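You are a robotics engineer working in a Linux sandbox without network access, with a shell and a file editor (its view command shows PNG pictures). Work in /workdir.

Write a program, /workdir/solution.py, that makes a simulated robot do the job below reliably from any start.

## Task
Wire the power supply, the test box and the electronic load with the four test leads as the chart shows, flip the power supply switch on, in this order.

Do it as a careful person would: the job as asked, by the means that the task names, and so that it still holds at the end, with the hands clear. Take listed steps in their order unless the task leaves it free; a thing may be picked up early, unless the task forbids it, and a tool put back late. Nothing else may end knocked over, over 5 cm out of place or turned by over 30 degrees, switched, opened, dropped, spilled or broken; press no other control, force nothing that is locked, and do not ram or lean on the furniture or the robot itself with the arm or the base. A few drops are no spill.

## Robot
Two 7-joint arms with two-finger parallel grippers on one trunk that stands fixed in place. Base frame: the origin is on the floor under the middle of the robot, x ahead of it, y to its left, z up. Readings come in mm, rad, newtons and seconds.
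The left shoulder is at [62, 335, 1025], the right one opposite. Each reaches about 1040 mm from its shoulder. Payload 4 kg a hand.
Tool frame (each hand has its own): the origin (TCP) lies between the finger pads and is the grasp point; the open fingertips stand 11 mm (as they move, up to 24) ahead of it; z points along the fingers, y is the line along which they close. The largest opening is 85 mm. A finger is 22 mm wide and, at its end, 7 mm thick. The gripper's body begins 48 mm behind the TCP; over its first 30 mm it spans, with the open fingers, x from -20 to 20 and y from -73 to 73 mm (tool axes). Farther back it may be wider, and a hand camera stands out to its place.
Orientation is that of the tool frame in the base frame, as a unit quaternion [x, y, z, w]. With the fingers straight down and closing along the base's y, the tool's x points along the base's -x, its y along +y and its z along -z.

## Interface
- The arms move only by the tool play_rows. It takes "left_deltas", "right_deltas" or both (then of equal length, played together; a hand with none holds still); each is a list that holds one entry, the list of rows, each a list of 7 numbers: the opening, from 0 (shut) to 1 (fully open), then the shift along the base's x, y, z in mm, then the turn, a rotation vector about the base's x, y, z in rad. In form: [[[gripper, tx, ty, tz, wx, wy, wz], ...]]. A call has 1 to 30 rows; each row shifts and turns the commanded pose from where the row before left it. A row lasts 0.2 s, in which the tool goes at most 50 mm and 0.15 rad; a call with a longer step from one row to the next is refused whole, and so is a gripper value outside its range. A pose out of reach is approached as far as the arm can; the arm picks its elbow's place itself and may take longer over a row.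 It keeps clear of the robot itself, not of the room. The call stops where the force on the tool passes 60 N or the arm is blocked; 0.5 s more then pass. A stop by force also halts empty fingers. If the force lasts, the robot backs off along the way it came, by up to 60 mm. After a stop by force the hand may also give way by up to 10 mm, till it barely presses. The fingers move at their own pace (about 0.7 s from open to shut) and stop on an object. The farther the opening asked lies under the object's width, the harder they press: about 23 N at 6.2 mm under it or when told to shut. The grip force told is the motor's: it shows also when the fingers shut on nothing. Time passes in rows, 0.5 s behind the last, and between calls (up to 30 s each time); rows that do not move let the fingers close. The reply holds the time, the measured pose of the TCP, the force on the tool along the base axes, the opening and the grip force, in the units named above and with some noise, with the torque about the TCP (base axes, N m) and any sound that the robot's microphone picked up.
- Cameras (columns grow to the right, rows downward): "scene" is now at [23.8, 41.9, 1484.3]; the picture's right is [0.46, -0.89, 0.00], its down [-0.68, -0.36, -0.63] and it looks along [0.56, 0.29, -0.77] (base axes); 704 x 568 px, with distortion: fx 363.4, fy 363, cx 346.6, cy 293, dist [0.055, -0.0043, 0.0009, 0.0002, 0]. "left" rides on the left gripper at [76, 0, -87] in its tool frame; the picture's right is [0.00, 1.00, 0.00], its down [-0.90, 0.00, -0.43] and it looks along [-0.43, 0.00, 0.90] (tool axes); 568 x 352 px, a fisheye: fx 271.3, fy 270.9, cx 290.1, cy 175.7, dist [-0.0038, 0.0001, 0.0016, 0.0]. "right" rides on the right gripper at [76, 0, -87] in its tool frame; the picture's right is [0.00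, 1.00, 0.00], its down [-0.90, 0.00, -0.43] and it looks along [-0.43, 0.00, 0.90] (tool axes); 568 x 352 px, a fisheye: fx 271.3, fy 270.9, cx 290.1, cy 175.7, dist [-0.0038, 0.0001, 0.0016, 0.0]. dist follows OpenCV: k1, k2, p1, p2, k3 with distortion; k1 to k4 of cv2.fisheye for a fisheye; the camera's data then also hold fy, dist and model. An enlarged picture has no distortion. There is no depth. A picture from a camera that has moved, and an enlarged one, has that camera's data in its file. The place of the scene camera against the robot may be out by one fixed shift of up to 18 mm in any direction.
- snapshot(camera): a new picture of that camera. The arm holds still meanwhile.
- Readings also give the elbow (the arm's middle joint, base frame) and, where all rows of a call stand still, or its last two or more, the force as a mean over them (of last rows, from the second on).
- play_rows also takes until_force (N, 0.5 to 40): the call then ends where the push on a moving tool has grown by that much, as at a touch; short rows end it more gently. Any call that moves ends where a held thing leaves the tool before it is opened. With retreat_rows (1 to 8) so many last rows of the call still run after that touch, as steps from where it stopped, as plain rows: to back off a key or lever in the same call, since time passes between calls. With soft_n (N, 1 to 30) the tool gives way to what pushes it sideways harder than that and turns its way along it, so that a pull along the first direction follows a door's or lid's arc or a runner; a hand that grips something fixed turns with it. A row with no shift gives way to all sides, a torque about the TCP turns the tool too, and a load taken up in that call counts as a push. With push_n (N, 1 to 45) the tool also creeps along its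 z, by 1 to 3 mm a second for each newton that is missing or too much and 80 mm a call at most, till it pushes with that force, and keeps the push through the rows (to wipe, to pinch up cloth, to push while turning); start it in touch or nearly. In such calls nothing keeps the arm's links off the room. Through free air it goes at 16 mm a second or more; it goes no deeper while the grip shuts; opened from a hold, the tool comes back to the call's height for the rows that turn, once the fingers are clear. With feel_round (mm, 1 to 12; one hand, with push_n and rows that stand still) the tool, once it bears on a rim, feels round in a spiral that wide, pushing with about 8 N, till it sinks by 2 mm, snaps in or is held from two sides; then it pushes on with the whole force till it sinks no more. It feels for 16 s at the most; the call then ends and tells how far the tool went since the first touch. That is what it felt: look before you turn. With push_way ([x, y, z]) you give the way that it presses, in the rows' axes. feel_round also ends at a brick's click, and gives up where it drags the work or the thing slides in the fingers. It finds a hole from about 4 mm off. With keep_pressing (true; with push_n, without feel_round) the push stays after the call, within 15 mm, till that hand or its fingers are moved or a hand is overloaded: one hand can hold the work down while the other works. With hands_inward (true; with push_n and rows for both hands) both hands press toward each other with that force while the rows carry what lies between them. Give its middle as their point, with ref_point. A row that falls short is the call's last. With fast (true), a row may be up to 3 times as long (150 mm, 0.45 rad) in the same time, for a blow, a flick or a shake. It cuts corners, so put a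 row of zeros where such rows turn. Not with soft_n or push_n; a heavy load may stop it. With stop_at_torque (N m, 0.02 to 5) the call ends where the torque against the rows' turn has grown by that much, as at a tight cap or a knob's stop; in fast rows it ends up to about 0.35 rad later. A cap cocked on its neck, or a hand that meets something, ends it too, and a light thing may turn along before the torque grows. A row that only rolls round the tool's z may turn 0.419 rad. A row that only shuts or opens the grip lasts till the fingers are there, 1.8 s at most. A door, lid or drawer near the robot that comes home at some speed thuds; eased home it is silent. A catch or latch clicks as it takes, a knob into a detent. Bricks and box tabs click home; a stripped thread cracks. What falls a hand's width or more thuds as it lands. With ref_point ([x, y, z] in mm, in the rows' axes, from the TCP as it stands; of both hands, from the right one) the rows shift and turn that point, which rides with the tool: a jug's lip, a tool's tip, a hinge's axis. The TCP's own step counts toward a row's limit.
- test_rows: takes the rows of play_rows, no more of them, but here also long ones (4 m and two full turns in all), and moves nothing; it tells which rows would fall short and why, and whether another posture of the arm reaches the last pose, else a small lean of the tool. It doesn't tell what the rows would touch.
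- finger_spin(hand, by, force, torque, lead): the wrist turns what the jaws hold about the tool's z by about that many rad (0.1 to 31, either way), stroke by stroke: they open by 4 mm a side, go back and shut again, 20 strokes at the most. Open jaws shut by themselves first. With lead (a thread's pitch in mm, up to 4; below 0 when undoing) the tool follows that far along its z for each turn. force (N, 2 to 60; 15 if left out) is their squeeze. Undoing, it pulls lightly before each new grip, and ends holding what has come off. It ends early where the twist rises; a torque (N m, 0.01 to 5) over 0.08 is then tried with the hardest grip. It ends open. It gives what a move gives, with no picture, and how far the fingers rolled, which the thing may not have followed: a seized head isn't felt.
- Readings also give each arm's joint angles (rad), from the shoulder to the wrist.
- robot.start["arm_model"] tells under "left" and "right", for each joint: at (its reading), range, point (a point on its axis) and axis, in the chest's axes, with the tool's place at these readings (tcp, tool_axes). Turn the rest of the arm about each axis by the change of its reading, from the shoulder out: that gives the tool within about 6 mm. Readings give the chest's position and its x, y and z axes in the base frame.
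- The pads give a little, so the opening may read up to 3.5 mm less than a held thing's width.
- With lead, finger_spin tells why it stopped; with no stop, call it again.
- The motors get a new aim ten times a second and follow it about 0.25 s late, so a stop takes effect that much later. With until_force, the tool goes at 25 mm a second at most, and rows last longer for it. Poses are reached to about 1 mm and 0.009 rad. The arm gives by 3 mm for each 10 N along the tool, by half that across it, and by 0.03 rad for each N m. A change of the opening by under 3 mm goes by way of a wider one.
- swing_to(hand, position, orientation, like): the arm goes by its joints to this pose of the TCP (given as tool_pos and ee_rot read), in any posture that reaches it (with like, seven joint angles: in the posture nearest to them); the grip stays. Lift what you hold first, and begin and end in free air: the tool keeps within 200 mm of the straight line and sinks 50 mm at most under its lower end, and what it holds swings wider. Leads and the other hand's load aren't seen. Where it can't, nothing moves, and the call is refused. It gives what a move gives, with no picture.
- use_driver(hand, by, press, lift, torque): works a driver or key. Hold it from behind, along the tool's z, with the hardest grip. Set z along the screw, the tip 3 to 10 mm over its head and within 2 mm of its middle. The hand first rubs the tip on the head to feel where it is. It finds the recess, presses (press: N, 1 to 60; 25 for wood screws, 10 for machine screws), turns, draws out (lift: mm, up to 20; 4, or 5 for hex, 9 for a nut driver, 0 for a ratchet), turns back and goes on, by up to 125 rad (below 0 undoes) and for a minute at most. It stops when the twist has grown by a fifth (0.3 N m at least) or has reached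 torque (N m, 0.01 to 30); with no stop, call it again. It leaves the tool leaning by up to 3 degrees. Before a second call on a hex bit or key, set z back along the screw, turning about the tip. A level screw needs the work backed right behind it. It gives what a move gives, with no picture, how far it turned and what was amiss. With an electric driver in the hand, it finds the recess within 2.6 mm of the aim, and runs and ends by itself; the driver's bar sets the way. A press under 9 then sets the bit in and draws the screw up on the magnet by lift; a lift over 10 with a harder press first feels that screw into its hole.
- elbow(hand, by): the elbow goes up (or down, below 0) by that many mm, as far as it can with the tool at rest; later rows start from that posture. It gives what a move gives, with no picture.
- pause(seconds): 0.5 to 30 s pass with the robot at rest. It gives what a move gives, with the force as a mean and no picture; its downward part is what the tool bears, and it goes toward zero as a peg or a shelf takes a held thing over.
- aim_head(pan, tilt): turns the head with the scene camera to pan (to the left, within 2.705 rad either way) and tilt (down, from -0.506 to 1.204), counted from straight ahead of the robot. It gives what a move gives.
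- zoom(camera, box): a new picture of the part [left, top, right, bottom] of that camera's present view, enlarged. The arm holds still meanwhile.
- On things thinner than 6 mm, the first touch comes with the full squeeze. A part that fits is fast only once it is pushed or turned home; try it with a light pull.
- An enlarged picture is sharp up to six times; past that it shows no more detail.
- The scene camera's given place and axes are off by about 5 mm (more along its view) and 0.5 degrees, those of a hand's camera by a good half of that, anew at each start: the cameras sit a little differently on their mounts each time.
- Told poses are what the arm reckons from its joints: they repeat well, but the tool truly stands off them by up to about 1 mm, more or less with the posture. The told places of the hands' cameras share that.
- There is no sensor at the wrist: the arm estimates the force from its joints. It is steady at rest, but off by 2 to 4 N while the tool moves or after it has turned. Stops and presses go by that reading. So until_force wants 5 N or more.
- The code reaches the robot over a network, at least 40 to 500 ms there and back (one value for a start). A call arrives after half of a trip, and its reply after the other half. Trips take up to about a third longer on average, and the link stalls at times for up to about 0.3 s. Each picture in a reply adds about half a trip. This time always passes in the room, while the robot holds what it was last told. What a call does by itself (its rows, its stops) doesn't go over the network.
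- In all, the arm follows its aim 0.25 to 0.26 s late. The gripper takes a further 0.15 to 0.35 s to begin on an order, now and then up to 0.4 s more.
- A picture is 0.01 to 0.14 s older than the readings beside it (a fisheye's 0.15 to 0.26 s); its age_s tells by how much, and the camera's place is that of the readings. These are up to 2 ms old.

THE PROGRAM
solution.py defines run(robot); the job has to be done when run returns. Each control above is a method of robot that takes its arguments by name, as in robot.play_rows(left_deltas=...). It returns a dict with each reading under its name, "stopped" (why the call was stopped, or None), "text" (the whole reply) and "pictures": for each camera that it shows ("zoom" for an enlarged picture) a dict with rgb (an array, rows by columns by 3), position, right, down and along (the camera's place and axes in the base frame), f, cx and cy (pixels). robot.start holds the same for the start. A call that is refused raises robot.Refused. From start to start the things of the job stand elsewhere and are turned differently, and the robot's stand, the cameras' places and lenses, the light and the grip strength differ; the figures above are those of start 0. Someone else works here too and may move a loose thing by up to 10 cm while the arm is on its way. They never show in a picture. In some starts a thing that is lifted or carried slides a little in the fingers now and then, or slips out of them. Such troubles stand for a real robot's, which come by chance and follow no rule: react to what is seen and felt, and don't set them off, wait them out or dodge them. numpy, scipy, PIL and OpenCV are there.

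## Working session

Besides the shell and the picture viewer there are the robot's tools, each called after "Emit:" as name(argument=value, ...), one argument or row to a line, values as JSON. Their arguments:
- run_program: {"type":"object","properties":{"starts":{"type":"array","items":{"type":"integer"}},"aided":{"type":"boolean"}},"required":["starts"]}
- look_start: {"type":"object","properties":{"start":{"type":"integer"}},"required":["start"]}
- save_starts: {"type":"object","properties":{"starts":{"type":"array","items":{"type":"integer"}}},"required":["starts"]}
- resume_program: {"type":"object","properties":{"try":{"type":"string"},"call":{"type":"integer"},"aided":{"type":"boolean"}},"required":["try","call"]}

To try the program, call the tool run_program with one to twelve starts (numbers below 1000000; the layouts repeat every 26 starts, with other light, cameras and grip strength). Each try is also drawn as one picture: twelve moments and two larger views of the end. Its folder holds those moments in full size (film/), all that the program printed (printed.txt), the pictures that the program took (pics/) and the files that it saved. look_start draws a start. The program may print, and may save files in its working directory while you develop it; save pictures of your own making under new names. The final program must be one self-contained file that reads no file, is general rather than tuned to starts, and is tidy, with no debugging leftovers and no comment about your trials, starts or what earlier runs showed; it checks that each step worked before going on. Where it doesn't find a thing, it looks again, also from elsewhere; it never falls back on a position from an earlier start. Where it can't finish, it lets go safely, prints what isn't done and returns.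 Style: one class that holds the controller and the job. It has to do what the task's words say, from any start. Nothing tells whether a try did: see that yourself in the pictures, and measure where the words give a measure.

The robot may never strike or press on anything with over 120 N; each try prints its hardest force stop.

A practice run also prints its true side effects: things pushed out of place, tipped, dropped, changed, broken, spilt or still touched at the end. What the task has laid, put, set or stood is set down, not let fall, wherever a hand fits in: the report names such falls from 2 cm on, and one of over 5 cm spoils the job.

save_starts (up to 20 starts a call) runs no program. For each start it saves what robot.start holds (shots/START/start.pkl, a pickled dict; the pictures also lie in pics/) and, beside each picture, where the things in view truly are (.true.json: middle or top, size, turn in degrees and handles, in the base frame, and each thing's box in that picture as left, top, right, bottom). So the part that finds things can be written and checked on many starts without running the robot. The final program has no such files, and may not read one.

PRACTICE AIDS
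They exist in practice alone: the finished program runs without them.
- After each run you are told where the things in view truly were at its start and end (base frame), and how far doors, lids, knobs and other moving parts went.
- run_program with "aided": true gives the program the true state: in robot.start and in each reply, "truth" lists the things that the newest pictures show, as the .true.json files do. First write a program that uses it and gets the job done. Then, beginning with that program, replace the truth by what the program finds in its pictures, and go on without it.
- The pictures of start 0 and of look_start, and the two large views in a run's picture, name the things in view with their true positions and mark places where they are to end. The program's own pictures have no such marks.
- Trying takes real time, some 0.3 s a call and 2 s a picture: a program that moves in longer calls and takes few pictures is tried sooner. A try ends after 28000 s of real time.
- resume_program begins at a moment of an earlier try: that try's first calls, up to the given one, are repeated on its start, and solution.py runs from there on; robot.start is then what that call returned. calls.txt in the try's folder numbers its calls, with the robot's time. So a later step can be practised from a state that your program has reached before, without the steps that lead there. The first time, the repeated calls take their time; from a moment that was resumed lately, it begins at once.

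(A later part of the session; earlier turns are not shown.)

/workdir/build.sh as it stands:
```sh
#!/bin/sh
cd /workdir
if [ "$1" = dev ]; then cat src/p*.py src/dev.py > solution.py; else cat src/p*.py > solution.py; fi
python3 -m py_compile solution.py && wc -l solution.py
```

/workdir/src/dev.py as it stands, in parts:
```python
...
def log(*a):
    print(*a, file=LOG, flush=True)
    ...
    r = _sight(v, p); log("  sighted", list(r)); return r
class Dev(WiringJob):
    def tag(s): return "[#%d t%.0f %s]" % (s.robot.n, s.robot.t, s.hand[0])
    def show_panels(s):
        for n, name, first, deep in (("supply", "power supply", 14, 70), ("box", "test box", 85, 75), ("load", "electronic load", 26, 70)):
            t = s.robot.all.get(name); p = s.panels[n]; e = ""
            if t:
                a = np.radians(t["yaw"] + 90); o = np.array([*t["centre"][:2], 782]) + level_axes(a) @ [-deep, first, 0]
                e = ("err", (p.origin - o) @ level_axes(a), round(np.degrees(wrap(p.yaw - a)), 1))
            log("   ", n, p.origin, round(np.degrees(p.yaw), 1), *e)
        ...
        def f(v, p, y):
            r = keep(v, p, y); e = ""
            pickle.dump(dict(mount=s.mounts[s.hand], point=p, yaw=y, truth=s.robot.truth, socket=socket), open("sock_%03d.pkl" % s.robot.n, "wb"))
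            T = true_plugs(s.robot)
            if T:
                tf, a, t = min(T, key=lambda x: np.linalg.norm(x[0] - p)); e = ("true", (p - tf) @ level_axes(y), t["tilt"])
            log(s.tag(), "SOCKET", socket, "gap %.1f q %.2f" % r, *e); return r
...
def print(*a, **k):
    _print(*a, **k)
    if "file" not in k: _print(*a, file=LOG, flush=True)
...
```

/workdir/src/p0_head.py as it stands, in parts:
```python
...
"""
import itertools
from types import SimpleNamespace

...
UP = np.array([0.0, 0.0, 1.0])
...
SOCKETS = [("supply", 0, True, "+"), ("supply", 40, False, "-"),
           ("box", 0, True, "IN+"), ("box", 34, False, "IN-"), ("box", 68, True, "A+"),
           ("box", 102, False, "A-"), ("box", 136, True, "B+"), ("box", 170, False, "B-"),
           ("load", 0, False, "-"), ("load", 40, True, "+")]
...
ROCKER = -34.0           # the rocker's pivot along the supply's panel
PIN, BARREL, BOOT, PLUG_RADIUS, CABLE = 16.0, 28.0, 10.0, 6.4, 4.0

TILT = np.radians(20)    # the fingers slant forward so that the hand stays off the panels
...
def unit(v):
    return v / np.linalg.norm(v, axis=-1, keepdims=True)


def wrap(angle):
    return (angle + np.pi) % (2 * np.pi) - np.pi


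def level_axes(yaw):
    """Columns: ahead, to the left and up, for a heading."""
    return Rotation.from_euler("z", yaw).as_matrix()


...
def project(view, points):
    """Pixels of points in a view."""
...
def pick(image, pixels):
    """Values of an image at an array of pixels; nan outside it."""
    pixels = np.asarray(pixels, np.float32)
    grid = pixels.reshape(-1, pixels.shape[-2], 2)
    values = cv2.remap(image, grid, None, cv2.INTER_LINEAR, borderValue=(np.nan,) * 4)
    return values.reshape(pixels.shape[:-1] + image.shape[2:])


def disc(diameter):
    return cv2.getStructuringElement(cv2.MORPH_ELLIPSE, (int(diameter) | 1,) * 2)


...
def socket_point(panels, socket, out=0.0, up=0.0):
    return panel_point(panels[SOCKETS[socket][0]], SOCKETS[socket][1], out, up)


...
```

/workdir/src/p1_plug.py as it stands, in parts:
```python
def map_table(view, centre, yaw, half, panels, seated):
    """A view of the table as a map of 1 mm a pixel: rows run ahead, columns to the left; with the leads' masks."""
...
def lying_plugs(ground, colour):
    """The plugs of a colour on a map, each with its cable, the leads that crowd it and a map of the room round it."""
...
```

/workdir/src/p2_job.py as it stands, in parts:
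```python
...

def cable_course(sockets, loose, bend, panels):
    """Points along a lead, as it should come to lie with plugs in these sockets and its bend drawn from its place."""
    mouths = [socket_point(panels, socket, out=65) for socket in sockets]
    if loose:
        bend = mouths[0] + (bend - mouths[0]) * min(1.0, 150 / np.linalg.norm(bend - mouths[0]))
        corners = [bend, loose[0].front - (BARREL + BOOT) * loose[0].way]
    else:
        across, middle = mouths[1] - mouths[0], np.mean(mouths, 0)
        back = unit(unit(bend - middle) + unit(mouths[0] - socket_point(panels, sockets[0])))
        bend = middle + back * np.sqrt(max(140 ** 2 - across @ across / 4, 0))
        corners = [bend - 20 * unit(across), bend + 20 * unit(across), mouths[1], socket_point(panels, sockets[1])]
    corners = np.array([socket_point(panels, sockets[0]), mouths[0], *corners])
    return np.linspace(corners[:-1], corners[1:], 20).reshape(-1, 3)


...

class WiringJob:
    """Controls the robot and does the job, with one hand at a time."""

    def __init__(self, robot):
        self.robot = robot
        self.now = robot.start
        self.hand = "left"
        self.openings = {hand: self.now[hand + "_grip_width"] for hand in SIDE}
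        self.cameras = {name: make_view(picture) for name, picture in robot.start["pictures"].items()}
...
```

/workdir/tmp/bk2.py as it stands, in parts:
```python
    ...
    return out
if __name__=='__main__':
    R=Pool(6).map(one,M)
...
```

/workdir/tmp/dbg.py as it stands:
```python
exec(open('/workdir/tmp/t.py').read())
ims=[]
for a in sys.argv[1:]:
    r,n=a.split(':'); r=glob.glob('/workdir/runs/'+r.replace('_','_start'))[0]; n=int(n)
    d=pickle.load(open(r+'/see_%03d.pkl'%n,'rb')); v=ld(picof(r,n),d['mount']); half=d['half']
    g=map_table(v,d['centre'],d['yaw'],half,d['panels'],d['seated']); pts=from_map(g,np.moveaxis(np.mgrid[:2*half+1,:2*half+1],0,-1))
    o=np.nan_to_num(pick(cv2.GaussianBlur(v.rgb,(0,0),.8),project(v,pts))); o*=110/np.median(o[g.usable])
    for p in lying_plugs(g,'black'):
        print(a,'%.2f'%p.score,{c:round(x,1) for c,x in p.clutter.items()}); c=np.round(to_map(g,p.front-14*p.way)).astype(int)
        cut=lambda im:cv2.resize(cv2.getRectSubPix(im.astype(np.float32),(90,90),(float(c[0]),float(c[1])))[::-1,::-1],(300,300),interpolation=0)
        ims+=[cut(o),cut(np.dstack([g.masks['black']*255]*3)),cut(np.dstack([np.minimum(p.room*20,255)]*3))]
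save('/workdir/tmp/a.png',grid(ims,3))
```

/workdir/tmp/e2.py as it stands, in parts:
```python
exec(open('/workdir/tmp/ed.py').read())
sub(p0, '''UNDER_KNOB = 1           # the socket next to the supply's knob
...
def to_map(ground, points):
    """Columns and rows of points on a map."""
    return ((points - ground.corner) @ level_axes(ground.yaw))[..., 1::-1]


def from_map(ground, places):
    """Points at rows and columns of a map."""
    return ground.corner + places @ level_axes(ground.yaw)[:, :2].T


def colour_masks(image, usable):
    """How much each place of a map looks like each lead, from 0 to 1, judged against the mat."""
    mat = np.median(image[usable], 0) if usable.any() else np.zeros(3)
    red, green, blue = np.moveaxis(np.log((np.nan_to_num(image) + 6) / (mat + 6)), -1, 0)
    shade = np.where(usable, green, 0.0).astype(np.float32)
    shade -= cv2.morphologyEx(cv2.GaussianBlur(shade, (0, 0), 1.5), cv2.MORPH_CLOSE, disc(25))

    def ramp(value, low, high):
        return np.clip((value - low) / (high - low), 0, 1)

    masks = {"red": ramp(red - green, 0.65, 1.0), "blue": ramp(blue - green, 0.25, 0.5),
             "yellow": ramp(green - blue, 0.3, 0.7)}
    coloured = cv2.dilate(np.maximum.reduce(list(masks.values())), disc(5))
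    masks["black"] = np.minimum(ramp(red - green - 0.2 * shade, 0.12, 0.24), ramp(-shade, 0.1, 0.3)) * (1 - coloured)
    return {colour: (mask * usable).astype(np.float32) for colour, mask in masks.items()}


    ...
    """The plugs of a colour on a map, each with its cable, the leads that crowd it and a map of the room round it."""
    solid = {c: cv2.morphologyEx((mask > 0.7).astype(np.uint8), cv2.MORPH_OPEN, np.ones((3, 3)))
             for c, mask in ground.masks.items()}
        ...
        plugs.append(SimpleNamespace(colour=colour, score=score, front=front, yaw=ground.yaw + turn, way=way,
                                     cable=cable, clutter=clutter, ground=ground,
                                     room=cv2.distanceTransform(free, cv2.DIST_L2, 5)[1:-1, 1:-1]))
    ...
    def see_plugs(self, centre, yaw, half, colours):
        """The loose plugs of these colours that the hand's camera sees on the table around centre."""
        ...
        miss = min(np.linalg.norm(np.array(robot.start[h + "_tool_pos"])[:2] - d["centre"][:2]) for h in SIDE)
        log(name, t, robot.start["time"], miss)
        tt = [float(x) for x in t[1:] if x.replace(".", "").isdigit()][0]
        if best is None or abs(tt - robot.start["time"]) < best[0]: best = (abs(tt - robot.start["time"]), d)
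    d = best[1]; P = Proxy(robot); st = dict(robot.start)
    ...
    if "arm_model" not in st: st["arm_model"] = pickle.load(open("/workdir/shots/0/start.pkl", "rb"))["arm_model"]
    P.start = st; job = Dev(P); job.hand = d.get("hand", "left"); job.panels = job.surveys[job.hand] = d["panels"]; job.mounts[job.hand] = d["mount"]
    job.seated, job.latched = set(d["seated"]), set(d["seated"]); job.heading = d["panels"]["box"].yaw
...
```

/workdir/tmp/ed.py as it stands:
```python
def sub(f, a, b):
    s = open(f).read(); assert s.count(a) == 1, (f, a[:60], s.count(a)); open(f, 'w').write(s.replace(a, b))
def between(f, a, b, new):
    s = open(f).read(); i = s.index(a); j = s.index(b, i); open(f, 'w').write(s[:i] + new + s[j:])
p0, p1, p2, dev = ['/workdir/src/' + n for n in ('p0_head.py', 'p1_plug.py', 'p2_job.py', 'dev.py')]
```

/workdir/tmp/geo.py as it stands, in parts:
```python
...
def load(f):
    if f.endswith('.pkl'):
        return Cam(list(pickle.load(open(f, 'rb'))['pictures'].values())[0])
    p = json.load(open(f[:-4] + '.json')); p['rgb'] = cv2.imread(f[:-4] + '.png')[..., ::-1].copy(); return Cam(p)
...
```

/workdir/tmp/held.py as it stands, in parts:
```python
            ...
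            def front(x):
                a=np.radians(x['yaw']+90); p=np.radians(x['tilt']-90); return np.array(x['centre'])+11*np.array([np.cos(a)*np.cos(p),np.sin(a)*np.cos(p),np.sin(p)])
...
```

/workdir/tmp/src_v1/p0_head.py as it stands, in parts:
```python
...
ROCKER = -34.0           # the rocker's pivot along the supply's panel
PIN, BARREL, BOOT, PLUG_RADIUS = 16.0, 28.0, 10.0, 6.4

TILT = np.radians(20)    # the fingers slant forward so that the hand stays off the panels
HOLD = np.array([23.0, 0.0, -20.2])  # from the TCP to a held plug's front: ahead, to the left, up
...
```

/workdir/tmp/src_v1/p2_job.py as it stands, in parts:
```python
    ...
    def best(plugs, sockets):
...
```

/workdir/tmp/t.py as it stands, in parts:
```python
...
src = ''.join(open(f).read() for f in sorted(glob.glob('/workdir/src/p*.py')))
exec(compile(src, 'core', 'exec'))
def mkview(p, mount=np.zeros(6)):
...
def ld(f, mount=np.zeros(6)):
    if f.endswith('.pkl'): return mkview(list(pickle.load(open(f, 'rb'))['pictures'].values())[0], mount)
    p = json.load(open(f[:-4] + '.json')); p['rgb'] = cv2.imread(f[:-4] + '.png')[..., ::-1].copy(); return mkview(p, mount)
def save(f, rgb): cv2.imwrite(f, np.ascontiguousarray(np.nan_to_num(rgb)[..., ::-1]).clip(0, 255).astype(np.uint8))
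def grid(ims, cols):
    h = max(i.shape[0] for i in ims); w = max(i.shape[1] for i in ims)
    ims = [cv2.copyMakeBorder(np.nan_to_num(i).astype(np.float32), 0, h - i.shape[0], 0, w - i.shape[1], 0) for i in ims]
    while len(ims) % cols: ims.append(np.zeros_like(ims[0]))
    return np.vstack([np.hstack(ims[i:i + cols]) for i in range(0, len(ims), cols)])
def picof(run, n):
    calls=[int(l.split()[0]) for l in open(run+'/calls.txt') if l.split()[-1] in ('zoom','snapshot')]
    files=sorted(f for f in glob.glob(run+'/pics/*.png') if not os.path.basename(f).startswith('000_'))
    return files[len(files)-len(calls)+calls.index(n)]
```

View /workdir/tmp/a.png

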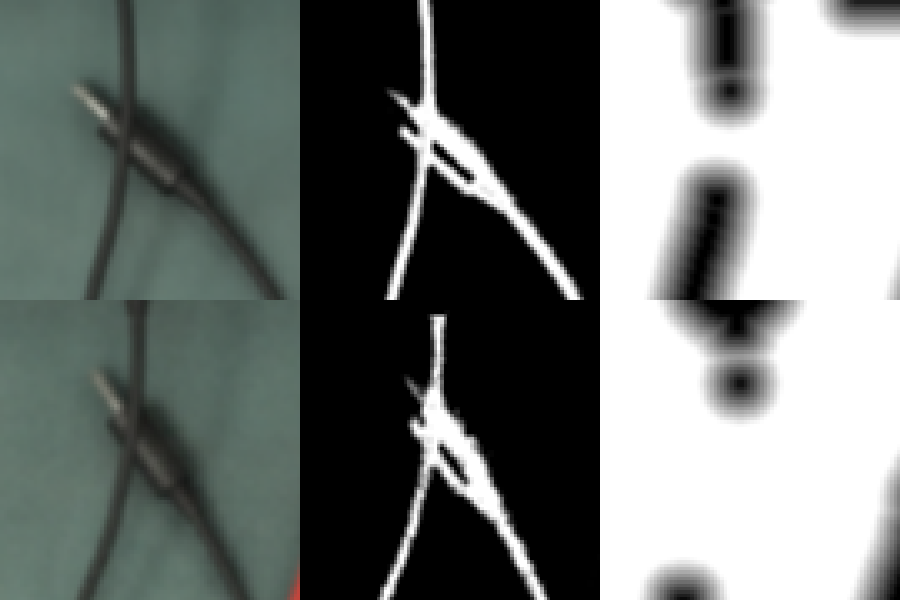

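```bash
cd /workdir && cat > tmp/e3.py <<'EOF'
exec(open('/workdir/tmp/ed.py').read())
sub(p1,"(mask > 0.7).astype(np.uint8), cv2.MORPH_OPEN, np.ones((3, 3)))","(mask > 0.5).astype(np.uint8), cv2.MORPH_OPEN, disc(3))")
sub(p1,"ramp(-shade, 0.1, 0.3))","ramp(-shade, 0.05, 0.2))")
EOF
python3 tmp/e3.py; python3 tmp/dbg.py 015_106:78 015_110:77; cat > tmp/clut.py <<'EOF'
exec(open('/workdir/tmp/t.py').read())
from multiprocessing import Pool
def one(f):
    r=os.path.dirname(f); n=int(f[-7:-4]); d=pickle.load(open(f,'rb'))
    try: v=ld(picof(r,n),d['mount'])
    except Exception: return []
    g=map_table(v,d['centre'],d['yaw'],d['half'],d['panels'],d['seated']); out=[]
    T=[(t['name'].split()[0],np.array(t['centre'])) for t in d['truth'] if t['name'].endswith(' plug')]
    for c in d['colours']:
        for p in lying_plugs(g,c):
            e=min([np.linalg.norm((x-p.front+11*p.way)[:2]) for k,x in T if k==c]+[99])
            out.append((r.split('/')[-1].replace('start','')+':%d'%n,d['half'],c,round(p.score,2),round(e,1),round(float(sum(p.clutter.values())),1)))
    return out
if __name__=='__main__':
    F=[f for f in sorted(glob.glob('/workdir/runs/01[45]_*/see_*.pkl')) if int(f[-7:-4])<100 or any(k in f for k in ('014_','105','107','108','109'))]
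    R=sum(Pool(2).map(one,F),[]); print(len(R))
    for h in (165,50):
        c=np.array([x[5] for x in R if x[1]==h and x[4]<10]); print(h,np.histogram(c,[0,0.01,1,2,3,5,8,12,200])[0])
    print('false',[x for x in R if x[4]>=10][:30])
    print('mid',[(x[0],x[1],x[2],x[5]) for x in R if x[4]<10 and 1<x[5]<8][:30])
EOF
python3 tmp/clut.py 2>&1 | sed 's/np.float64//g'
```

```text
015_106:78 0.71 {'red': np.float32(0.0), 'blue': np.float32(0.0), 'yellow': np.float32(0.0), 'black': np.float32(9.5)}
015_110:77 0.75 {'red': np.float32(0.0), 'blue': np.float32(0.0), 'yellow': np.float32(0.0), 'black': np.float32(8.7)}
419
165 [227   6  11   4   6   3   9  28]
50 [88  1  0  0  2  1  0 22]
false [('014_0:88', 50, 'black', (0.62), (20.1), 8.1), ('015_105:117', 50, 'black', (0.63), (21.8), 8.4), ('015_105:193', 50, 'blue', (0.65), (21.8), 51.3), ('015_106:83', 50, 'black', (0.63), (20.1), 8.9), ('015_107:92', 50, 'red', (0.62), (19.4), 12.9), ('015_107:119', 50, 'black', (0.64), (21.0), 7.3), ('015_108:271', 50, 'yellow', (0.63), (18.6), 6.5), ('015_110:80', 50, 'black', (0.62), (22.7), 8.5), ('015_110:87', 50, 'black', (0.62), (20.1), 9.4), ('015_110:94', 50, 'black', (0.62), (20.3), 10.0), ('015_124:108', 165, 'red', (0.63), 99, 20.6)]
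mid [('014_0:211', 165, 'blue', 1.8), ('014_13:167', 165, 'yellow', 2.5), ('014_13:193', 165, 'yellow', 4.2), ('014_13:220', 165, 'yellow', 7.0), ('014_13:220', 165, 'blue', 4.7), ('014_13:223', 50, 'yellow', 5.0), ('014_13:247', 165, 'blue', 1.2), ('014_9:186', 165, 'blue', 1.2), ('015_105:114', 165, 'black', 5.2), ('015_105:190', 165, 'blue', 3.5), ('015_105:193', 50, 'blue', 4.5), ('015_107:24', 165, 'black', 1.3), ('015_107:165', 165, 'yellow', 1.2), ('015_107:165', 165, 'blue', 2.0), ('015_107:192', 165, 'yellow', 1.2), ('015_107:192', 165, 'yellow', 2.0), ('015_107:192', 165, 'blue', 1.2), ('015_107:218', 165, 'blue', 2.0), ('015_108:215', 165, 'blue', 4.7), ('015_108:241', 165, 'blue', 3.2), ('015_108:241', 165, 'blue', 4.5), ('015_108:293', 165, 'blue', 1.2), ('015_110:91', 165, 'black', 7.9), ('015_115:87', 165, 'black', 1.1), ('015_126:84', 50, 'red', 3.1)]
```

```bash
cd /workdir && ./build.sh dev
```

```text
1316 solution.py
```

Emit:
resume_program(
  try="015_start106",
  call=78,
  aided=true,
)

```text
start 106: the program ran to its end; ended at 273 s after 93 calls; force stops 0; side effects: none; picture: runs/018_start106/film.png
truly, at the start (base frame, mm): black test lead middle [509.0, 135.0, 743.0]; black plug middle [611.0, 164.0, 746.0], turned -92.0 degrees; black plug middle [616.0, 101.0, 746.0], turned -92.0 degrees; red test lead middle [518.0, 19.0, 743.0]; red plug middle [631.0, 18.0, 746.0], turned -106.0 degrees; red plug middle [606.0, -39.0, 746.0], turned -106.0 degrees; blue test lead middle [511.0, -91.0, 743.0]; blue plug middle [615.0, -118.0, 746.0], turned -121.0 degrees; blue plug middle [586.0, -173.0, 746.0], turned -121.0 degrees; yellow test lead middle [475.0, -281.0, 743.0]; yellow plug middle [582.0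, -248.0, 746.0], turned -89.0 degrees; yellow plug middle [577.0, -310.0, 746.0], turned -89.0 degrees; power supply switch middle [698.0, 174.0, 782.0], turned to -12.0 degrees (shut -12.0, open 12.0); new tip middle [535.0, 305.0, 783.0], turned -90.0 degrees; burnt tip middle [615.0, 305.0, 783.0], turned -90.0 degrees; tip stand middle [575.0, 305.0, 751.0], turned 0.0 degrees
truly, at the end (base frame, mm): black test lead middle [583.0, 55.0, 763.0]; black plug middle [693.0, 99.0, 782.0], turned -87.0 degrees; black plug middle [666.0, -21.0, 782.0], turned -90.0 degrees; red test lead middle [580.0, 71.0, 763.0]; red plug middle [691.0, 139.0, 782.0], turned -86.0 degrees; red plug middle [666.0, 13.0, 782.0], turned -90.0 degrees; blue test lead middle [511.0, -91.0, 743.0]; blue plug middle [615.0, -118.0, 746.0], turned -121.0 degrees; blue plug middle [586.0, -173.0, 746.0], turned -121.0 degrees; yellow test lead middle [475.0, -281.0, 743.0]; yellow plug middle [582.0, -248.0, 746.0], turned -89.0 degrees; yellow plug middle [577.0, -310.0, 746.0], turned -89.0 degrees; power supply switch middle [699.0, 174.0, 782.0], turned to -12.0 degrees (shut -12.0, open 12.0); tip sleeve middle [490.0, 470.0, 760.0], turned -90.0 degrees; sleeve nut middle [490.0, 400.0, 747.0], turned -90.0 degrees; new tip middle [535.0, 305.0, 783.0], turned -90.0 degrees
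truly, parts that move: power supply switch turns from -12 (shut) to 12 (open) degrees: -12 at the start, -12 to -12 on the way, -12 at the end
end [#90 t273 l] [0, 1, 2, 3] real 227
```

```bash
cd /workdir && grep -v "heard: snap\|touch$\|track\|socket \[" runs/018_start106/log.txt | tail -n +9 | cut -c1-140; head -3 runs/018_start106/calls.txt; tail -2 runs/018_start106/calls.txt; ls runs/018_start106/pics | head -4
```

```text
[#2 t130 l] see [560.7  56.2 746.4] 165
      black 0.79 [640.4 103. ] 44 {'black': 8}  HEMMED err [-0.9 -1.9 -0.6] -2 tilt 90
      red 0.86 [642.6  17.4] -21 {'red': 34}  HEMMED err [ 0.6 -0.3 -0.6] 1 tilt 90
[#2 t130 l] DRAW black [640.4 103. ]
      grip at 50 yaw 37 shift [-40.2  15.5   0. ] turn -60
[#7 t141 l] grip 0.0 -> 2.8 30.2 [604.4  67.7 764.4] [ 1.  -0.9 -0.4]
[#11 t148 l] grip 14.0 -> 14.0 0.2 [564.9  84.4 765.5] [-1.4 -1.3  1.2]
[#15 t154 l] see [629.9  57.7 746.4] 165
      black 0.89 [612.   60.6] -23 {}   err [ 1.8  0.4 -0.6] -1 tilt 90
      red 0.88 [643.3  17.6] -21 {'red': 27}  HEMMED err [ 1.2  0.4 -0.6] 2 tilt 90
[#15 t154 l] DRAW red [643.3  17.6]
      grip at 51 yaw -18 shift [-96.3  22.9   0. ] turn -5
[#20 t164 l] grip 0.0 -> 2.8 29.4 [596.1  36.1 764.7] [-0.3 -2.1 -1.3]
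[#24 t174 l] grip 14.0 -> 13.5 0.1 [500.2  60.2 765.2] [1.9 1.2 1.3]
[#28 t179 l] see [614.7  44.3 746.4] 165
      black 0.89 [611.7  60.7] -23 {}   err [ 0.6  0.  -0.6] -1 tilt 90
      red 0.92 [551.   45.7] -19 {'black': 1}   err [ 1.4  0.8 -0.6] 0 tilt 90
[#28 t179 l] PICK red [551.   45.7]
[#31 t183 l] see [537.7  50.3 746.4] 50
      red 0.92 [551.   45.4] -19 {}   err [ 1.6  0.5 -0.6] 0 tilt 90
      red 0.63 [512.1  63.8] 150 {'red': 6} AWK HEMMED err [-41.3   5.3  -0.6] 169 tilt 90
[#35 t192 l] grip 0.0 -> 12.8 29.8 [530.1  52.6 767. ] [0.9 1.1 1.3]
[#36 t194 l] PLUG_IN 0
[#40 t199 l] held slip [-2.3 -0.2  0.3] yaw,pitch [-0.6 -0.4] q 0.72 err [-0.3 -0.5  0.7] tilt 90
      guarded [676.4 137.5 802.4] [ 0.8 -1.  -0.7]
[#48 t211 l] push True 6.5/-1 6.1/8 5.4/11 2.4/9* 1.1/11* 1.0/13* 1.1/1*
      side 3,3 2,4 1,4 1,4 1,5 1,2
[#49 t213 l] grip 21.0 -> 20.8 0.0 [681.7 137.6 802.2] [-0.1  0.4 -1.3]
[#53 t217 l] SOCKET 0 gap 0.2 q 0.69 true [ 1.7 -0.7  0. ] 90
[#55 t220 l] see [598.8  66.  746.4] 165
      black 0.90 [611.6  60.6] -22 {}   err [ 1.4  0.3 -0.6] 0 tilt 90
[#55 t220 l] PICK black [611.6  60.6]
[#58 t224 l] see [598.6  66.  746.4] 50
      black 0.91 [611.7  60.9] -22 {}   err [ 1.4  0.6 -0.6] 0 tilt 90
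[#62 t233 l] grip 0.0 -> 12.8 30.0 [590.6  69.7 767. ] [-0.3 -0.2  0.1]
[#63 t235 l] PLUG_IN 3
[#67 t239 l] held slip [-0.9  0.3  0.2] yaw,pitch [ 0.2 -0. ] q 0.72 err [0.6 0.2 0.2] tilt 90
      guarded [650.  -21.1 802.8] [-0.7  2.8 -0.6]
[#75 t251 l] push True 6.6/1 6.7/6 5.6/8 2.9/7 1.3/7* 1.1/10* 1.1/-0*
      side 1,2 0,2 2,4 1,3 1,4 -1,1
[#76 t254 l] grip 21.0 -> 20.8 0.1 [655.6 -21.2 802.4] [1.8 2.2 1.3]
[#80 t258 l] SOCKET 3 gap -0.2 q 0.72 true [ 0.9 -0.6  0. ] 90
[#82 t260 l] SOCKET 0 gap -0.0 q 0.69 true [ 1.6 -0.3  0. ] 90
[#84 t263 l] SOCKET 1 gap 0.6 q 0.72 true [ 1.4 -0.3  0. ] 91
[#86 t265 l] SOCKET 2 gap -0.2 q 0.71 true [ 1.8 -0.2  0. ] 91
[#88 t267 l] SOCKET 3 gap -0.0 q 0.73 true [ 1.6 -0.3  0. ] 90
end [#90 t273 l] [0, 1, 2, 3] real 227
1 1.9 s play_rows
2 4.5 s play_rows
3 4.8 s snapshot
170 269.3 s play_rows
171 272.9 s play_rows
098_zoom.json
098_zoom.png
099_scene.json
099_scene.png
```

```bash
cd /workdir && cat > tmp/pairs.py <<'EOF'
exec(open('/workdir/tmp/t.py').read())
W={'red': [0, 2], 'black': [1, 3], 'yellow': [6, 9], 'blue': [7, 8]}
out=[]
for r in sorted(glob.glob('/workdir/runs/01[2-5]_*')):
    seq=[]; last=None
    for f in sorted(glob.glob(r+'/see_*.pkl')):
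        d=pickle.load(open(f,'rb')); n=int(f[-7:-4])
        if d['half']<100 or (frozenset(d['seated']),d.get('colours')==last and 0) in [(s[0],0) for s in seq]: continue
        try: v=ld(picof(r,n),d['mount'])
        except Exception: continue
        g=map_table(v,d['centre'],d['yaw'],165,d['panels'],d['seated']); P={}
        for c in W:
            k=2-len(set(W[c])&d['seated']); ps=sorted(lying_plugs(g,c),key=lambda p:-p.score)[:k]
            P[c]=[SimpleNamespace(colour=c,front=p.front,way=p.way,yaw=p.yaw,clutter=p.clutter,cable=p.cable) for p in ps if p.score>0.68]
        pts=from_map(g,np.moveaxis(np.mgrid[:331,:331],0,-1)); o=np.nan_to_num(pick(cv2.GaussianBlur(v.rgb,(0,0),.8),project(v,pts))); o*=110/np.median(o[g.usable])
        g.dist={c:cv2.distanceTransform(((m<0.5)&g.usable).astype(np.uint8),cv2.DIST_L2,5) for c,m in g.masks.items()}; del g.masks
        seq.append((frozenset(d['seated']),dict(name=r.split('/')[-1].replace('start','')+':%d'%n,P=P,g=g,im=o.clip(0,255).astype(np.uint8),panels=d['panels'],seated=set(d['seated']))))
    for (a,A),(b,B) in zip(seq,seq[1:]):
        if len(b-a)==1 and a<b:
            s=list(b-a)[0]; c=[k for k in W if s in W[k]][0]
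            if len(A['P'][c])==2-len(set(W[c])&a) and len(B['P'][c])==2-len(set(W[c])&b): out.append((c,s,A,B))
pickle.dump(out,open('/workdir/tmp/pairs.pkl','wb')); print(len(out))
for c,s,A,B in out:
    if len(B['P'][c])==1:
        q=B['P'][c][0]; L=sorted(A['P'][c],key=lambda p:p.front@np.cross(p.way,UP)); i=int(np.argmin([np.linalg.norm(p.front-14*p.way-q.front+14*q.way) for p in L])); p=L[i]; ax=level_axes(p.yaw)
        crossed=(W[c].index(s)==i)
        print(B['name'],c[:3],s,'X'*crossed,'moved',((socket_point(A['panels'],s)-L[1-i].front)@ax)[:2].round(),'other',((q.front-14*q.way-p.front+14*p.way)@ax)[:2].round(),round(np.degrees(wrap(q.yaw-p.yaw)))) if not crossed else 0
EOF
python3 tmp/pairs.py | sed 's/moved//;s/other//' | tr -s ' ' | paste - - 
```

```text
94	012_1:168 red 0 [ 93. 100.] [2. 6.] -40
012_12:123 red 0 [ 30. 111.] [1. 4.] -33	012_13:53 red 2 [50. 6.] [-0. 3.] -6
012_13:79 bla 3 [ 48. -145.] [ 1. -7.] 45	012_20:143 bla 1 [ 70. -87.] [19. -3.] 73
012_4:56 bla 1 [ 78. -29.] [-1. -2.] 1	012_4:81 red 0 [ 25. 132.] [-3. 6.] -36
012_7:77 bla 3 [114. -84.] [ 4. -5.] 44	014_0:56 red 2 [101. -13.] [-0. -4.] 5
014_0:211 yel 6 [98. 98.] [4. 7.] -55	014_13:55 red 2 [49. 7.] [1. 4.] -4
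014_13:81 bla 3 [ 47. -145.] [ 0. -7.] 42	014_13:193 yel 9 [157. 18.] [ 15. -27.] -58
014_13:220 blu 8 [ 7. -144.] [ 1. -2.] 20	014_20:60 red 2 [64. 12.] [12. 6.] -2
014_20:85 bla 3 [ 23. -167.] [-10. -10.] 41	014_7:83 bla 3 [115. -83.] [ 3. -5.] 43
014_7:185 yel 9 [ 51. -44.] [1. 4.] -9	014_8:60 bla 1 [ 61. -48.] [ 2. -3.] -16
014_8:87 red 0 [151. 65.] [9. 8.] -75	014_8:223 yel 6 [162. 38.] [9. 5.] -80
014_9:186 yel 9 [174. -53.] [ 8. 10.] 53	015_105:61 bla 1 [ 79. -22.] [31. -8.] 50
015_105:88 red 2 [87. 27.] [2. 5.] -9	015_105:190 yel 6 [ 45. 169.] [4. 6.] -40
015_105:215 blu 8 [ 178. -126.] [ 8. -1.] 64	015_106:52 red 2 [44. 69.] [0. 4.] -5
015_106:78 bla 1 [ 84. -60.] [17. -7.] 48	015_107:50 red 2 [50. 33.] [0. 3.] -3
015_107:192 blu 7 [ 74. -37.] [ 2. -5.] 9	015_107:218 yel 9 [84. 20.] [1. 4.] -6
015_108:50 bla 1 [ 77. -28.] [-1. -1.] 0	015_108:75 red 0 [ 26. 132.] [2. 4.] -34
015_108:241 yel 9 [101. 37.] [2. 5.] -10	015_108:268 blu 7 [ 78. -96.] [ 0. -4.] -1
015_109:61 bla 1 [80. 13.] [ 4. -6.] 0	015_109:87 red 0 [100. 150.] [5. 8.] -59
015_109:191 yel 9 [90. 26.] [3. 5.] -12	015_109:217 blu 7 [102. -76.] [ 15. -23.] -11
015_110:50 red 2 [71. 67.] [1. 7.] -8	015_110:77 bla 1 [ 66. -75.] [ 8. -8.] 28
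015_111:50 red 2 [101. 43.] [5. 8.] -12	015_111:77 bla 1 [129. -17.] [ 23. -25.] -25
015_115:50 red 2 [53. 81.] [1. 5.] -7	015_115:87 bla 1 [ 56. -95.] [ 9. -8.] 60
015_116:59 bla 1 [105. 13.] [1. 1.] 0	015_116:85 red 2 [48. 46.] [-1. 1.] 0
015_124:48 red 2 [64. 14.] [10. 6.] -4	015_124:75 bla 3 [ 26. -165.] [-11. -12.] 43
015_126:55 bla 1 [66. -5.] [11. -8.] 53	015_126:81 red 2 [84. 64.] [3. 6.] -9
```

```bash
cd /workdir && cat > tmp/rod.py <<'EOF'
exec(open('/workdir/tmp/t.py').read())
W={'red': [0, 2], 'black': [1, 3], 'yellow': [6, 9], 'blue': [7, 8]}
PAIRS=pickle.load(open('/workdir/tmp/pairs.pkl','rb'))
def course(ends, L=340, hold=3.0, sag=8, piv=5, bend=100):
    """ends: left, right: (front, yaw, stiffness of heading, seated)"""
    n=14; seg=(L-sag*sum(e[3] for e in ends))/n
    lengths=np.r_[38-piv,[seg]*n,38-piv]
    s=(np.arange(n+2)-(n+1)/2)*seg
    rest=np.pi*np.clip(s/bend+0.5,0,1)
    P=[e[0][:2]-piv*np.array([np.cos(e[1]),np.sin(e[1])]) for e in ends]
    y0=ends[0][1]; y1=y0+wrap(ends[1][1]-y0)
    def nodes(x): return P[0]-np.cumsum(np.r_[[[0,0]],lengths[:,None]*np.c_[np.cos(x+rest),np.sin(x+rest)]],0)
    def res(x): return np.r_[np.diff(x)*10,(nodes(x)[-1]-P[1]),ends[0][2]*(x[0]-y0),ends[1][2]*(x[-1]-y1)]
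    x=least_squares(res,np.linspace(y0,y1,n+2)).x
    return nodes(x),x[0],x[-1]
def predict(c,s,A,B,k=2.0,**kw):
    L=sorted(A['P'][c],key=lambda p:p.front@np.cross(sum(q.way for q in A['P'][c]),UP)); ends=[]; loose=None
    for i,so in enumerate(W[c]):
        if so in B['seated']: ends.append((socket_point(B['panels'],so),B['panels'][SOCKETS[so][0]].yaw,100,1))
        else: ends.append((L[i].front,L[i].yaw,k,0)); loose=i
    N,a,b=course(ends,**kw); g=B['g']
    P=np.linspace(N[1:-2],N[2:-1],3).reshape(-1,2); d=pick(g.dist[c],to_map(g,np.c_[P,0*P[:,0]+g.corner[2]]))
    return N,np.nanmean(d),(np.degrees(wrap((a,b)[loose]-B['P'][c][0].yaw)) if loose is not None else np.nan)
if __name__=='__main__':
    U=[p for p in PAIRS if p[2]['name'][:3]!='012']
    for kw in [dict(),dict(k=0.5),dict(k=1),dict(k=3),dict(L=320),dict(L=360),dict(L=380),dict(sag=0),dict(sag=16),dict(bend=70),dict(bend=140)]:
        t=time.time(); R=[predict(*p,**kw)[1:] for p in U]; R=np.array(R)
        print(kw,'dist',np.nanpercentile(R[:,0],[50,80]),'yaw',np.nanpercentile(abs(R[:,1]),[50,80]),'%.0f ms'%((time.time()-t)/len(U)*1000))
EOF
python3 tmp/rod.py 2>&1 | grep -v Warn
```

```text
  return N,np.nanmean(d),(np.degrees(wrap((a,b)[loose]-B['P'][c][0].yaw)) if loose is not None else np.nan)
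{} dist [12.71 18.2 ] yaw [22.79 35.44] 8 ms
{'k': 0.5} dist [13.4 21.1] yaw [26.02 43.98] 9 ms
{'k': 1} dist [13.09 20.73] yaw [25.52 43.03] 9 ms
{'k': 3} dist [10.88 17.89] yaw [17.5  28.31] 9 ms
{'L': 320} dist [11.77 19.57] yaw [24.85 35.42] 9 ms
{'L': 360} dist [12.36 19.8 ] yaw [20.53 33.47] 9 ms
{'L': 380} dist [12.97 20.44] yaw [18.67 31.4 ] 8 ms
{'sag': 0} dist [12.3 19.2] yaw [21.87 34.36] 9 ms
{'sag': 16} dist [11.9  19.48] yaw [23.78 33.8 ] 9 ms
{'bend': 70} dist [14.47 19.12] yaw [30.8  46.76] 10 ms
{'bend': 140} dist [ 7.73 19.24] yaw [12.   25.81] 8 ms
```

```bash
cd /workdir && cat > tmp/rod2.py <<'EOF'
import warnings; warnings.simplefilter('ignore')
exec(open('/workdir/tmp/rod.py').read().split("if __name__")[0])
U=[p for p in PAIRS if p[2]['name'][:3]!='012']
out=[]
for k in (2,4,8):
  for L in (330,360):
    for bend in (140,200,300):
        R=np.array([predict(*p,k=k,L=L,bend=bend)[1:] for p in U]); out.append((np.nanmean(np.minimum(R[:,0],20)),k,L,bend,np.nanpercentile(R[:,0],[50,80]),np.nanpercentile(abs(R[:,1]),[50,80])))
out.sort(key=lambda x:x[0])
for o in out[:6]: print(*o)
_,k,L,bend=out[0][:4]; ims=[]
for p in U[::3][:24]:
    c,s,A,B=p; N=predict(*p,k=k,L=L,bend=bend)[0]; o=B['im'].copy(); g=B['g']
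    cv2.polylines(o,[np.round(to_map(g,np.c_[N,0*N[:,0]+g.corner[2]])).astype(np.int32)],False,(255,255,255),1)
    o=cv2.resize(o[::-1,::-1],(230,230),interpolation=cv2.INTER_AREA); cv2.putText(o,B['name']+c[:3],(4,224),0,0.45,(255,255,0),1); ims.append(o)
save('/workdir/tmp/a.png',grid(ims,6))
EOF
python3 tmp/rod2.py
```

```text
8.81055827543769 4 330 140 [ 6.3  15.66] [10.39 21.38]
8.930057191512955 8 330 140 [ 7.13 15.1 ] [12.8  24.35]
9.865845970704521 2 330 140 [ 8.29 18.79] [12.85 26.49]
10.215071332286781 4 330 200 [ 8.22 16.77] [12.75 22.52]
10.224007351297727 8 330 200 [ 8.76 16.81] [14.59 27.39]
10.831399084816516 4 360 140 [ 9.02 18.74] [11.1 19.9]
```

View /workdir/tmp/a.png

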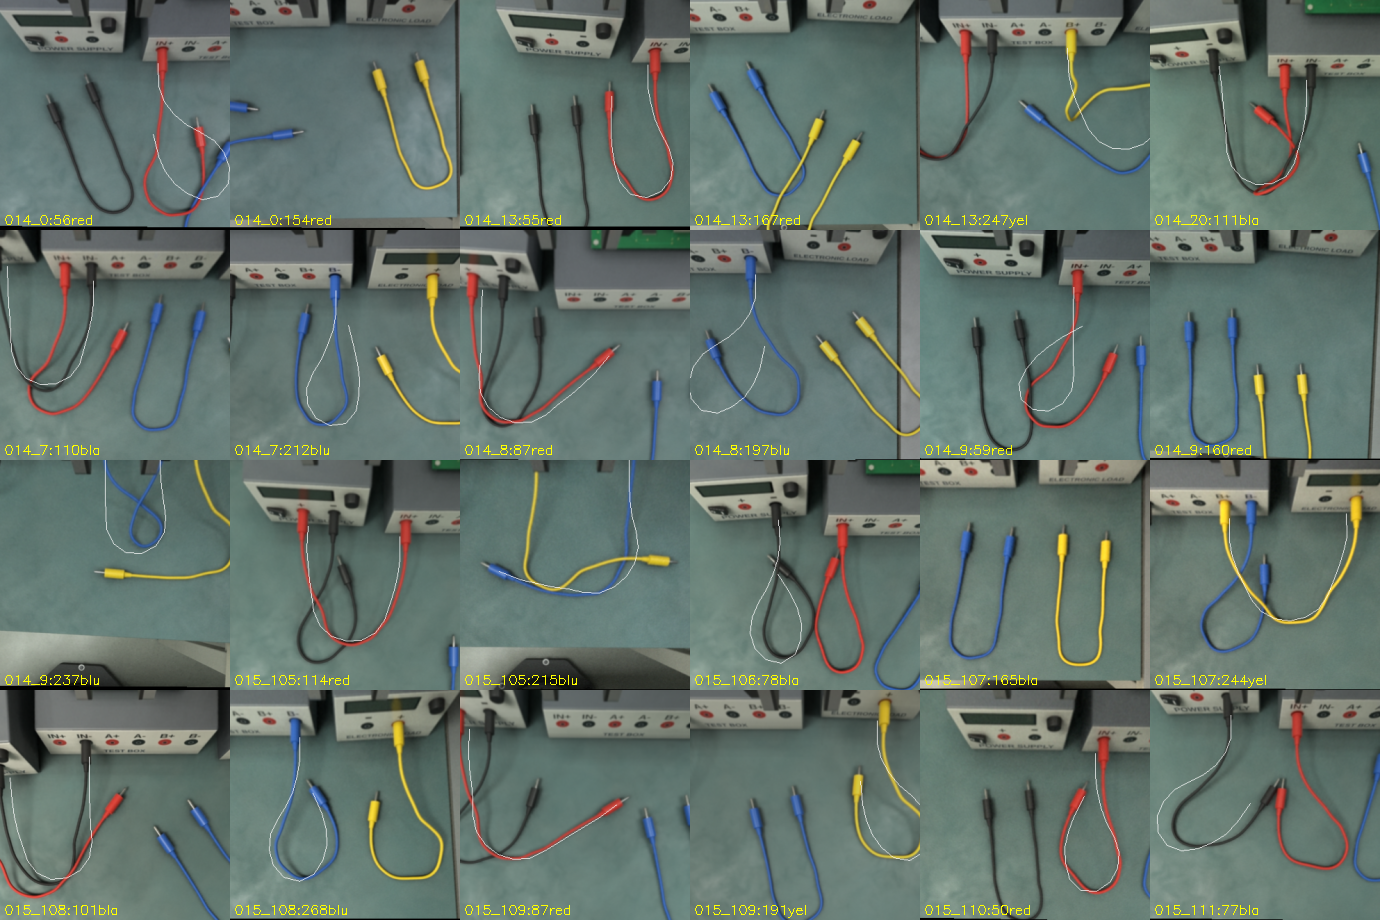

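```bash
cd /workdir && cat > tmp/rod3.py <<'EOF'
import warnings; warnings.simplefilter('ignore')
exec(open('/workdir/tmp/rod.py').read().split("if __name__")[0])
U=[p for p in PAIRS if p[2]['name'][:3]=='015']
out=[]
for k in (3,5,8):
  for L in (325,340,355):
    for bend in (110,130,160):
        R=np.array([predict(*p,k=k,L=L,bend=bend,piv=0)[1:] for p in U]); out.append((round(np.nanmean(np.minimum(R[:,0],20)),2),k,L,bend,np.nanpercentile(R[:,0],[50,80]),np.nanpercentile(abs(R[:,1]),[50,80])))
out.sort(key=lambda x:x[0])
for o in out[:5]: print(*o)
EOF
python3 tmp/rod3.py; cat tmp/plan.py | head -30
```

```text
7.02 5 325 160 [ 4.66 11.61] [ 9.27 17.05]
7.22 5 325 130 [ 4.75 11.12] [11.09 17.75]
7.25 8 325 130 [ 5.89 10.63] [11.59 18.5 ]
7.25 8 325 160 [ 4.83 11.12] [ 9.24 20.67]
7.45 5 340 160 [ 5.75 10.9 ] [10.29 17.27]
exec(open('/workdir/tmp/t.py').read())
W={'red': [0, 2], 'black': [1, 3], 'yellow': [6, 9], 'blue': [7, 8]}
for r in sorted(glob.glob('/workdir/runs/01[124]_*')):
    seen=set()
    for f in sorted(glob.glob(r+'/see_*.pkl')):
        d=pickle.load(open(f,'rb')); key=tuple(sorted(d['colours']))
        if d['half']<100 or len(key)<2 or key in seen: continue
        seen.add(key); P=[]
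        for t in d['truth']:
            if t['name'].endswith(' plug') and t['name'].split()[0] in key and t['centre'][2]<760:
                a=np.radians(t['yaw']+90); w=level_axes(a)[:,0]; P.append(SimpleNamespace(colour=t['name'].split()[0],front=np.array(t['centre'])+11*w,way=w,yaw=a,clutter={},awkward=0))
        if len(P)==4:
            t0=time.time(); o=plan_moves(P,W,set(),d['panels']); print(r[-11:],key[0],[s for p,s in o],'%.2f'%(time.time()-t0))
```

```bash
cd /workdir && cat > tmp/e4.py <<'EOF'
exec(open('/workdir/tmp/ed.py').read())
between(p2,'def cable_course(','class WiringJob:','''def lead_course(ends):
    """Points along a lead from its left plug's front to its right one's: an elastic U whose loose plugs pivot."""
    count = 28
    link = (CABLE_LENGTH - 8 * sum(end.seated for end in ends)) / count
    lengths = np.r_[BARREL + BOOT, [link] * count, BARREL + BOOT]
    relaxed = np.pi * np.clip((np.arange(count + 2) - (count + 1) / 2) * link / 150 + 0.5, 0, 1)
    yaws = ends[0].yaw + np.array([0, wrap(ends[1].yaw - ends[0].yaw)])
    firm = [100 if end.seated else 5 for end in ends]

    def points(turns):
        links = lengths[:, None] * np.c_[np.cos(turns + relaxed), np.sin(turns + relaxed)]
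        return ends[0].front[:2] - np.cumsum(np.r_[[[0, 0]], links], 0)

    def strain(turns):
        return np.r_[14 * np.diff(turns), points(turns)[-1] - ends[1].front[:2], (turns[[0, -1]] - yaws) * firm]

    return points(least_squares(strain, np.linspace(*yaws, count + 2)).x)


def plan_moves(plugs, wiring, seated, panels):
    """Pairs (plug, socket) that leave each lead untwisted, in the order in which the fewest plugs get covered."""
    ahead, loose = level_axes(panels["box"].yaw)[:, 0], {}
    for colour in {plug.colour for plug in plugs}:
        own = [plug for plug in plugs if plug.colour == colour]
        way = unit(sum(plug.way for plug in own) + 0.5 * ahead)
        own.sort(key=lambda plug: plug.front @ np.cross(way, UP))
        loose.update(zip([socket for socket in wiring[colour] if socket not in seated], own))

    @functools.cache
    def course(colour, done):
        return lead_course([SimpleNamespace(front=socket_point(panels, s), yaw=panels[SOCKETS[s][0]].yaw, seated=True)
                            if s in seated or s in done else loose[s] for s in wiring[colour]])

    def risk(socket, done):
        plug = loose[socket]
        moved = {loose[s].colour for s in done}
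        courses = {c: course(c, frozenset(done) & set(wiring[c])) for c in moved if set(wiring[c]) <= seated | {*loose}}
        front, way, crowd = plug.front[:2], plug.way[:2], 0.0
        if plug.colour in courses:
            own = courses[plug.colour][::1 if socket == wiring[plug.colour][0] else -1]
            way, courses[plug.colour] = unit(own[0] - own[1]), own[8:]
            for other in {p.colour for p in plugs} - moved:
                if set(wiring[other]) <= seated | {*loose}:
                    courses[other] = course(other, frozenset())
        body = front - np.linspace(-8, BARREL, 5)[:, None] * way
        for points in courses.values():
            gap = np.linalg.norm(np.linspace(points[:-1], points[1:], 4).reshape(-1, 1, 2) - body, axis=2).min()
            crowd += 1 / (1 + np.exp(min((gap - 20) / 5, 20)))
        crowd += sum(min(1.0, length / 5) for colour, length in plug.clutter.items() if colour not in moved)
        return min(crowd + plug.awkward, 1.0) + 0.3 * (1 - way @ ahead[:2])

    def cost(order):
        return sum(risk(socket, order[:number]) * (1 - 0.1 * number) for number, socket in enumerate(order))

    return [(loose[socket], socket) for socket in min(itertools.permutations(loose), key=cost)]


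''')
sub(p0,'import itertools\n','import functools\nimport itertools\n')
sub(p0,'''PIN, BARREL, BOOT, PLUG_RADIUS, CABLE = 16.0, 28.0, 10.0, 6.4, 4.0
''','''PIN, BARREL, BOOT, PLUG_RADIUS = 16.0, 28.0, 10.0, 6.4
CABLE, CABLE_LENGTH = 4.0, 328.0
''')
sub(p1,'cable=cable, clutter=clutter, ground=ground,','cable=cable, clutter=clutter, ground=ground, seated=False,')
sub(dev,'''P.start = st; job = Dev(P);''','''P.start = st; P.n = best[2] + 3; job = Dev(P);''')
sub(dev,'''robot.start["time"]), d)''','''robot.start["time"]), d, int(n))''')
sub(dev,'''        log(name, t, robot.start["time"], miss)
''','')
sub(dev,'''class Dev(WiringJob):''','''_plan = plan_moves
def plan_moves(*a):
    r = _plan(*a); log("      plan", [s for p, s in r]); return r
class Dev(WiringJob):''')
EOF
python3 tmp/e4.py; python3 --version; cat > tmp/plan.py <<'EOF'
exec(open('/workdir/tmp/t.py').read().replace("exec(compile(src","src=src.replace('    return [(loose[socket], socket) for socket in min(itertools.permutations(loose), key=cost)]','    o=min(itertools.permutations(loose), key=cost); return o,[round(float(risk(s,o[:i])),2) for i,s in enumerate(o)]')\nexec(compile(src"))
W={'red': [0, 2], 'black': [1, 3], 'yellow': [6, 9], 'blue': [7, 8]}
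done=set()
for r in sorted(glob.glob('/workdir/runs/01[1245]_*')):
    for f in sorted(glob.glob(r+'/see_*.pkl')):
        d=pickle.load(open(f,'rb')); key=(int(r.split('start')[1])%26,tuple(sorted(d['colours'])))
        if d['half']<100 or len(key[1])<2 or key in done or any(set(W[c])&d['seated'] for c in key[1]): continue
        try: v=ld(picof(r,int(f[-7:-4])),d['mount'])
        except Exception: continue
        job=WiringJob.__new__(WiringJob); job.panels=d['panels']; job.seated=d['seated']; job.heading=d['panels']['box'].yaw; job.look=lambda *a:v
        P=job.see_plugs(d['centre'],d['yaw'],165,d['colours'])
        if len(P)==4:
            done.add(key); t0=time.time(); print(key[0],*plan_moves(P,W,d['seated'],d['panels']),'%.1fs'%(time.time()-t0))
EOF
python3 tmp/plan.py | paste - -
```

```text
Python 3.13.15
14 (2, 3, 1, 0) [0.0, 0.03, 0.04, 0.06] 0.1s	3 (2, 3, 1, 0) [0.01, 0.31, 0.03, 0.16] 0.1s
5 (1, 0, 2, 3) [0.01, 0.0, 0.1, 0.03] 0.1s	5 (6, 8, 9, 7) [0.0, 0.04, 0.08, 0.21] 0.1s
0 (2, 3, 1, 0) [0.0, 0.02, 0.06, 0.8] 0.1s	1 (2, 3, 1, 0) [0.0, 0.04, 0.02, 0.02] 0.1s
12 (1, 0, 2, 3) [0.01, 0.0, 0.03, 0.68] 0.1s	13 (2, 3, 1, 0) [0.0, 0.01, 0.07, 0.02] 0.1s
2 (0, 2, 3, 1) [0.01, 0.07, 0.08, 0.76] 0.1s	20 (2, 3, 0, 1) [0.03, 0.01, 0.01, 0.08] 0.1s
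22 (1, 0, 2, 3) [0.04, 0.0, 0.06, 0.21] 0.1s	4 (1, 0, 2, 3) [0.01, 0.0, 0.03, 0.1] 0.1s
7 (2, 1, 3, 0) [0.0, 0.0, 0.03, 0.5] 0.1s	7 (7, 6, 9, 8) [0.01, 0.13, 0.01, 0.63] 0.1s
8 (1, 0, 2, 3) [0.02, 0.24, 0.05, 0.09] 0.1s	9 (1, 0, 2, 3) [0.0, 0.06, 0.12, 0.93] 0.1s
13 (9, 8, 6, 7) [0.04, 0.04, 1.03, 1.1] 0.1s	8 (7, 6, 8, 9) [0.0, 0.07, 0.11, 0.03] 0.1s
9 (9, 8, 7, 6) [0.0, 0.0, 0.06, 1.06] 0.1s	1 (9, 6, 8, 7) [0.05, 0.02, 0.01, 0.17] 0.1s
3 (9, 7, 6, 8) [0.0, 0.0, 0.25, 1.0] 0.1s	4 (9, 6, 8, 7) [0.0, 0.03, 0.12, 1.09] 0.1s
6 (2, 3, 1, 0) [0.01, 0.0, 0.06, 0.88] 0.1s	11 (3, 0, 2, 1) [0.0, 0.35, 0.37, 0.08] 0.1s
```

```bash
cd /workdir && sed -i 's/^RESUME = .*/RESUME = []/' src/dev.py && ./build.sh dev
```

```text
1335 solution.py
```

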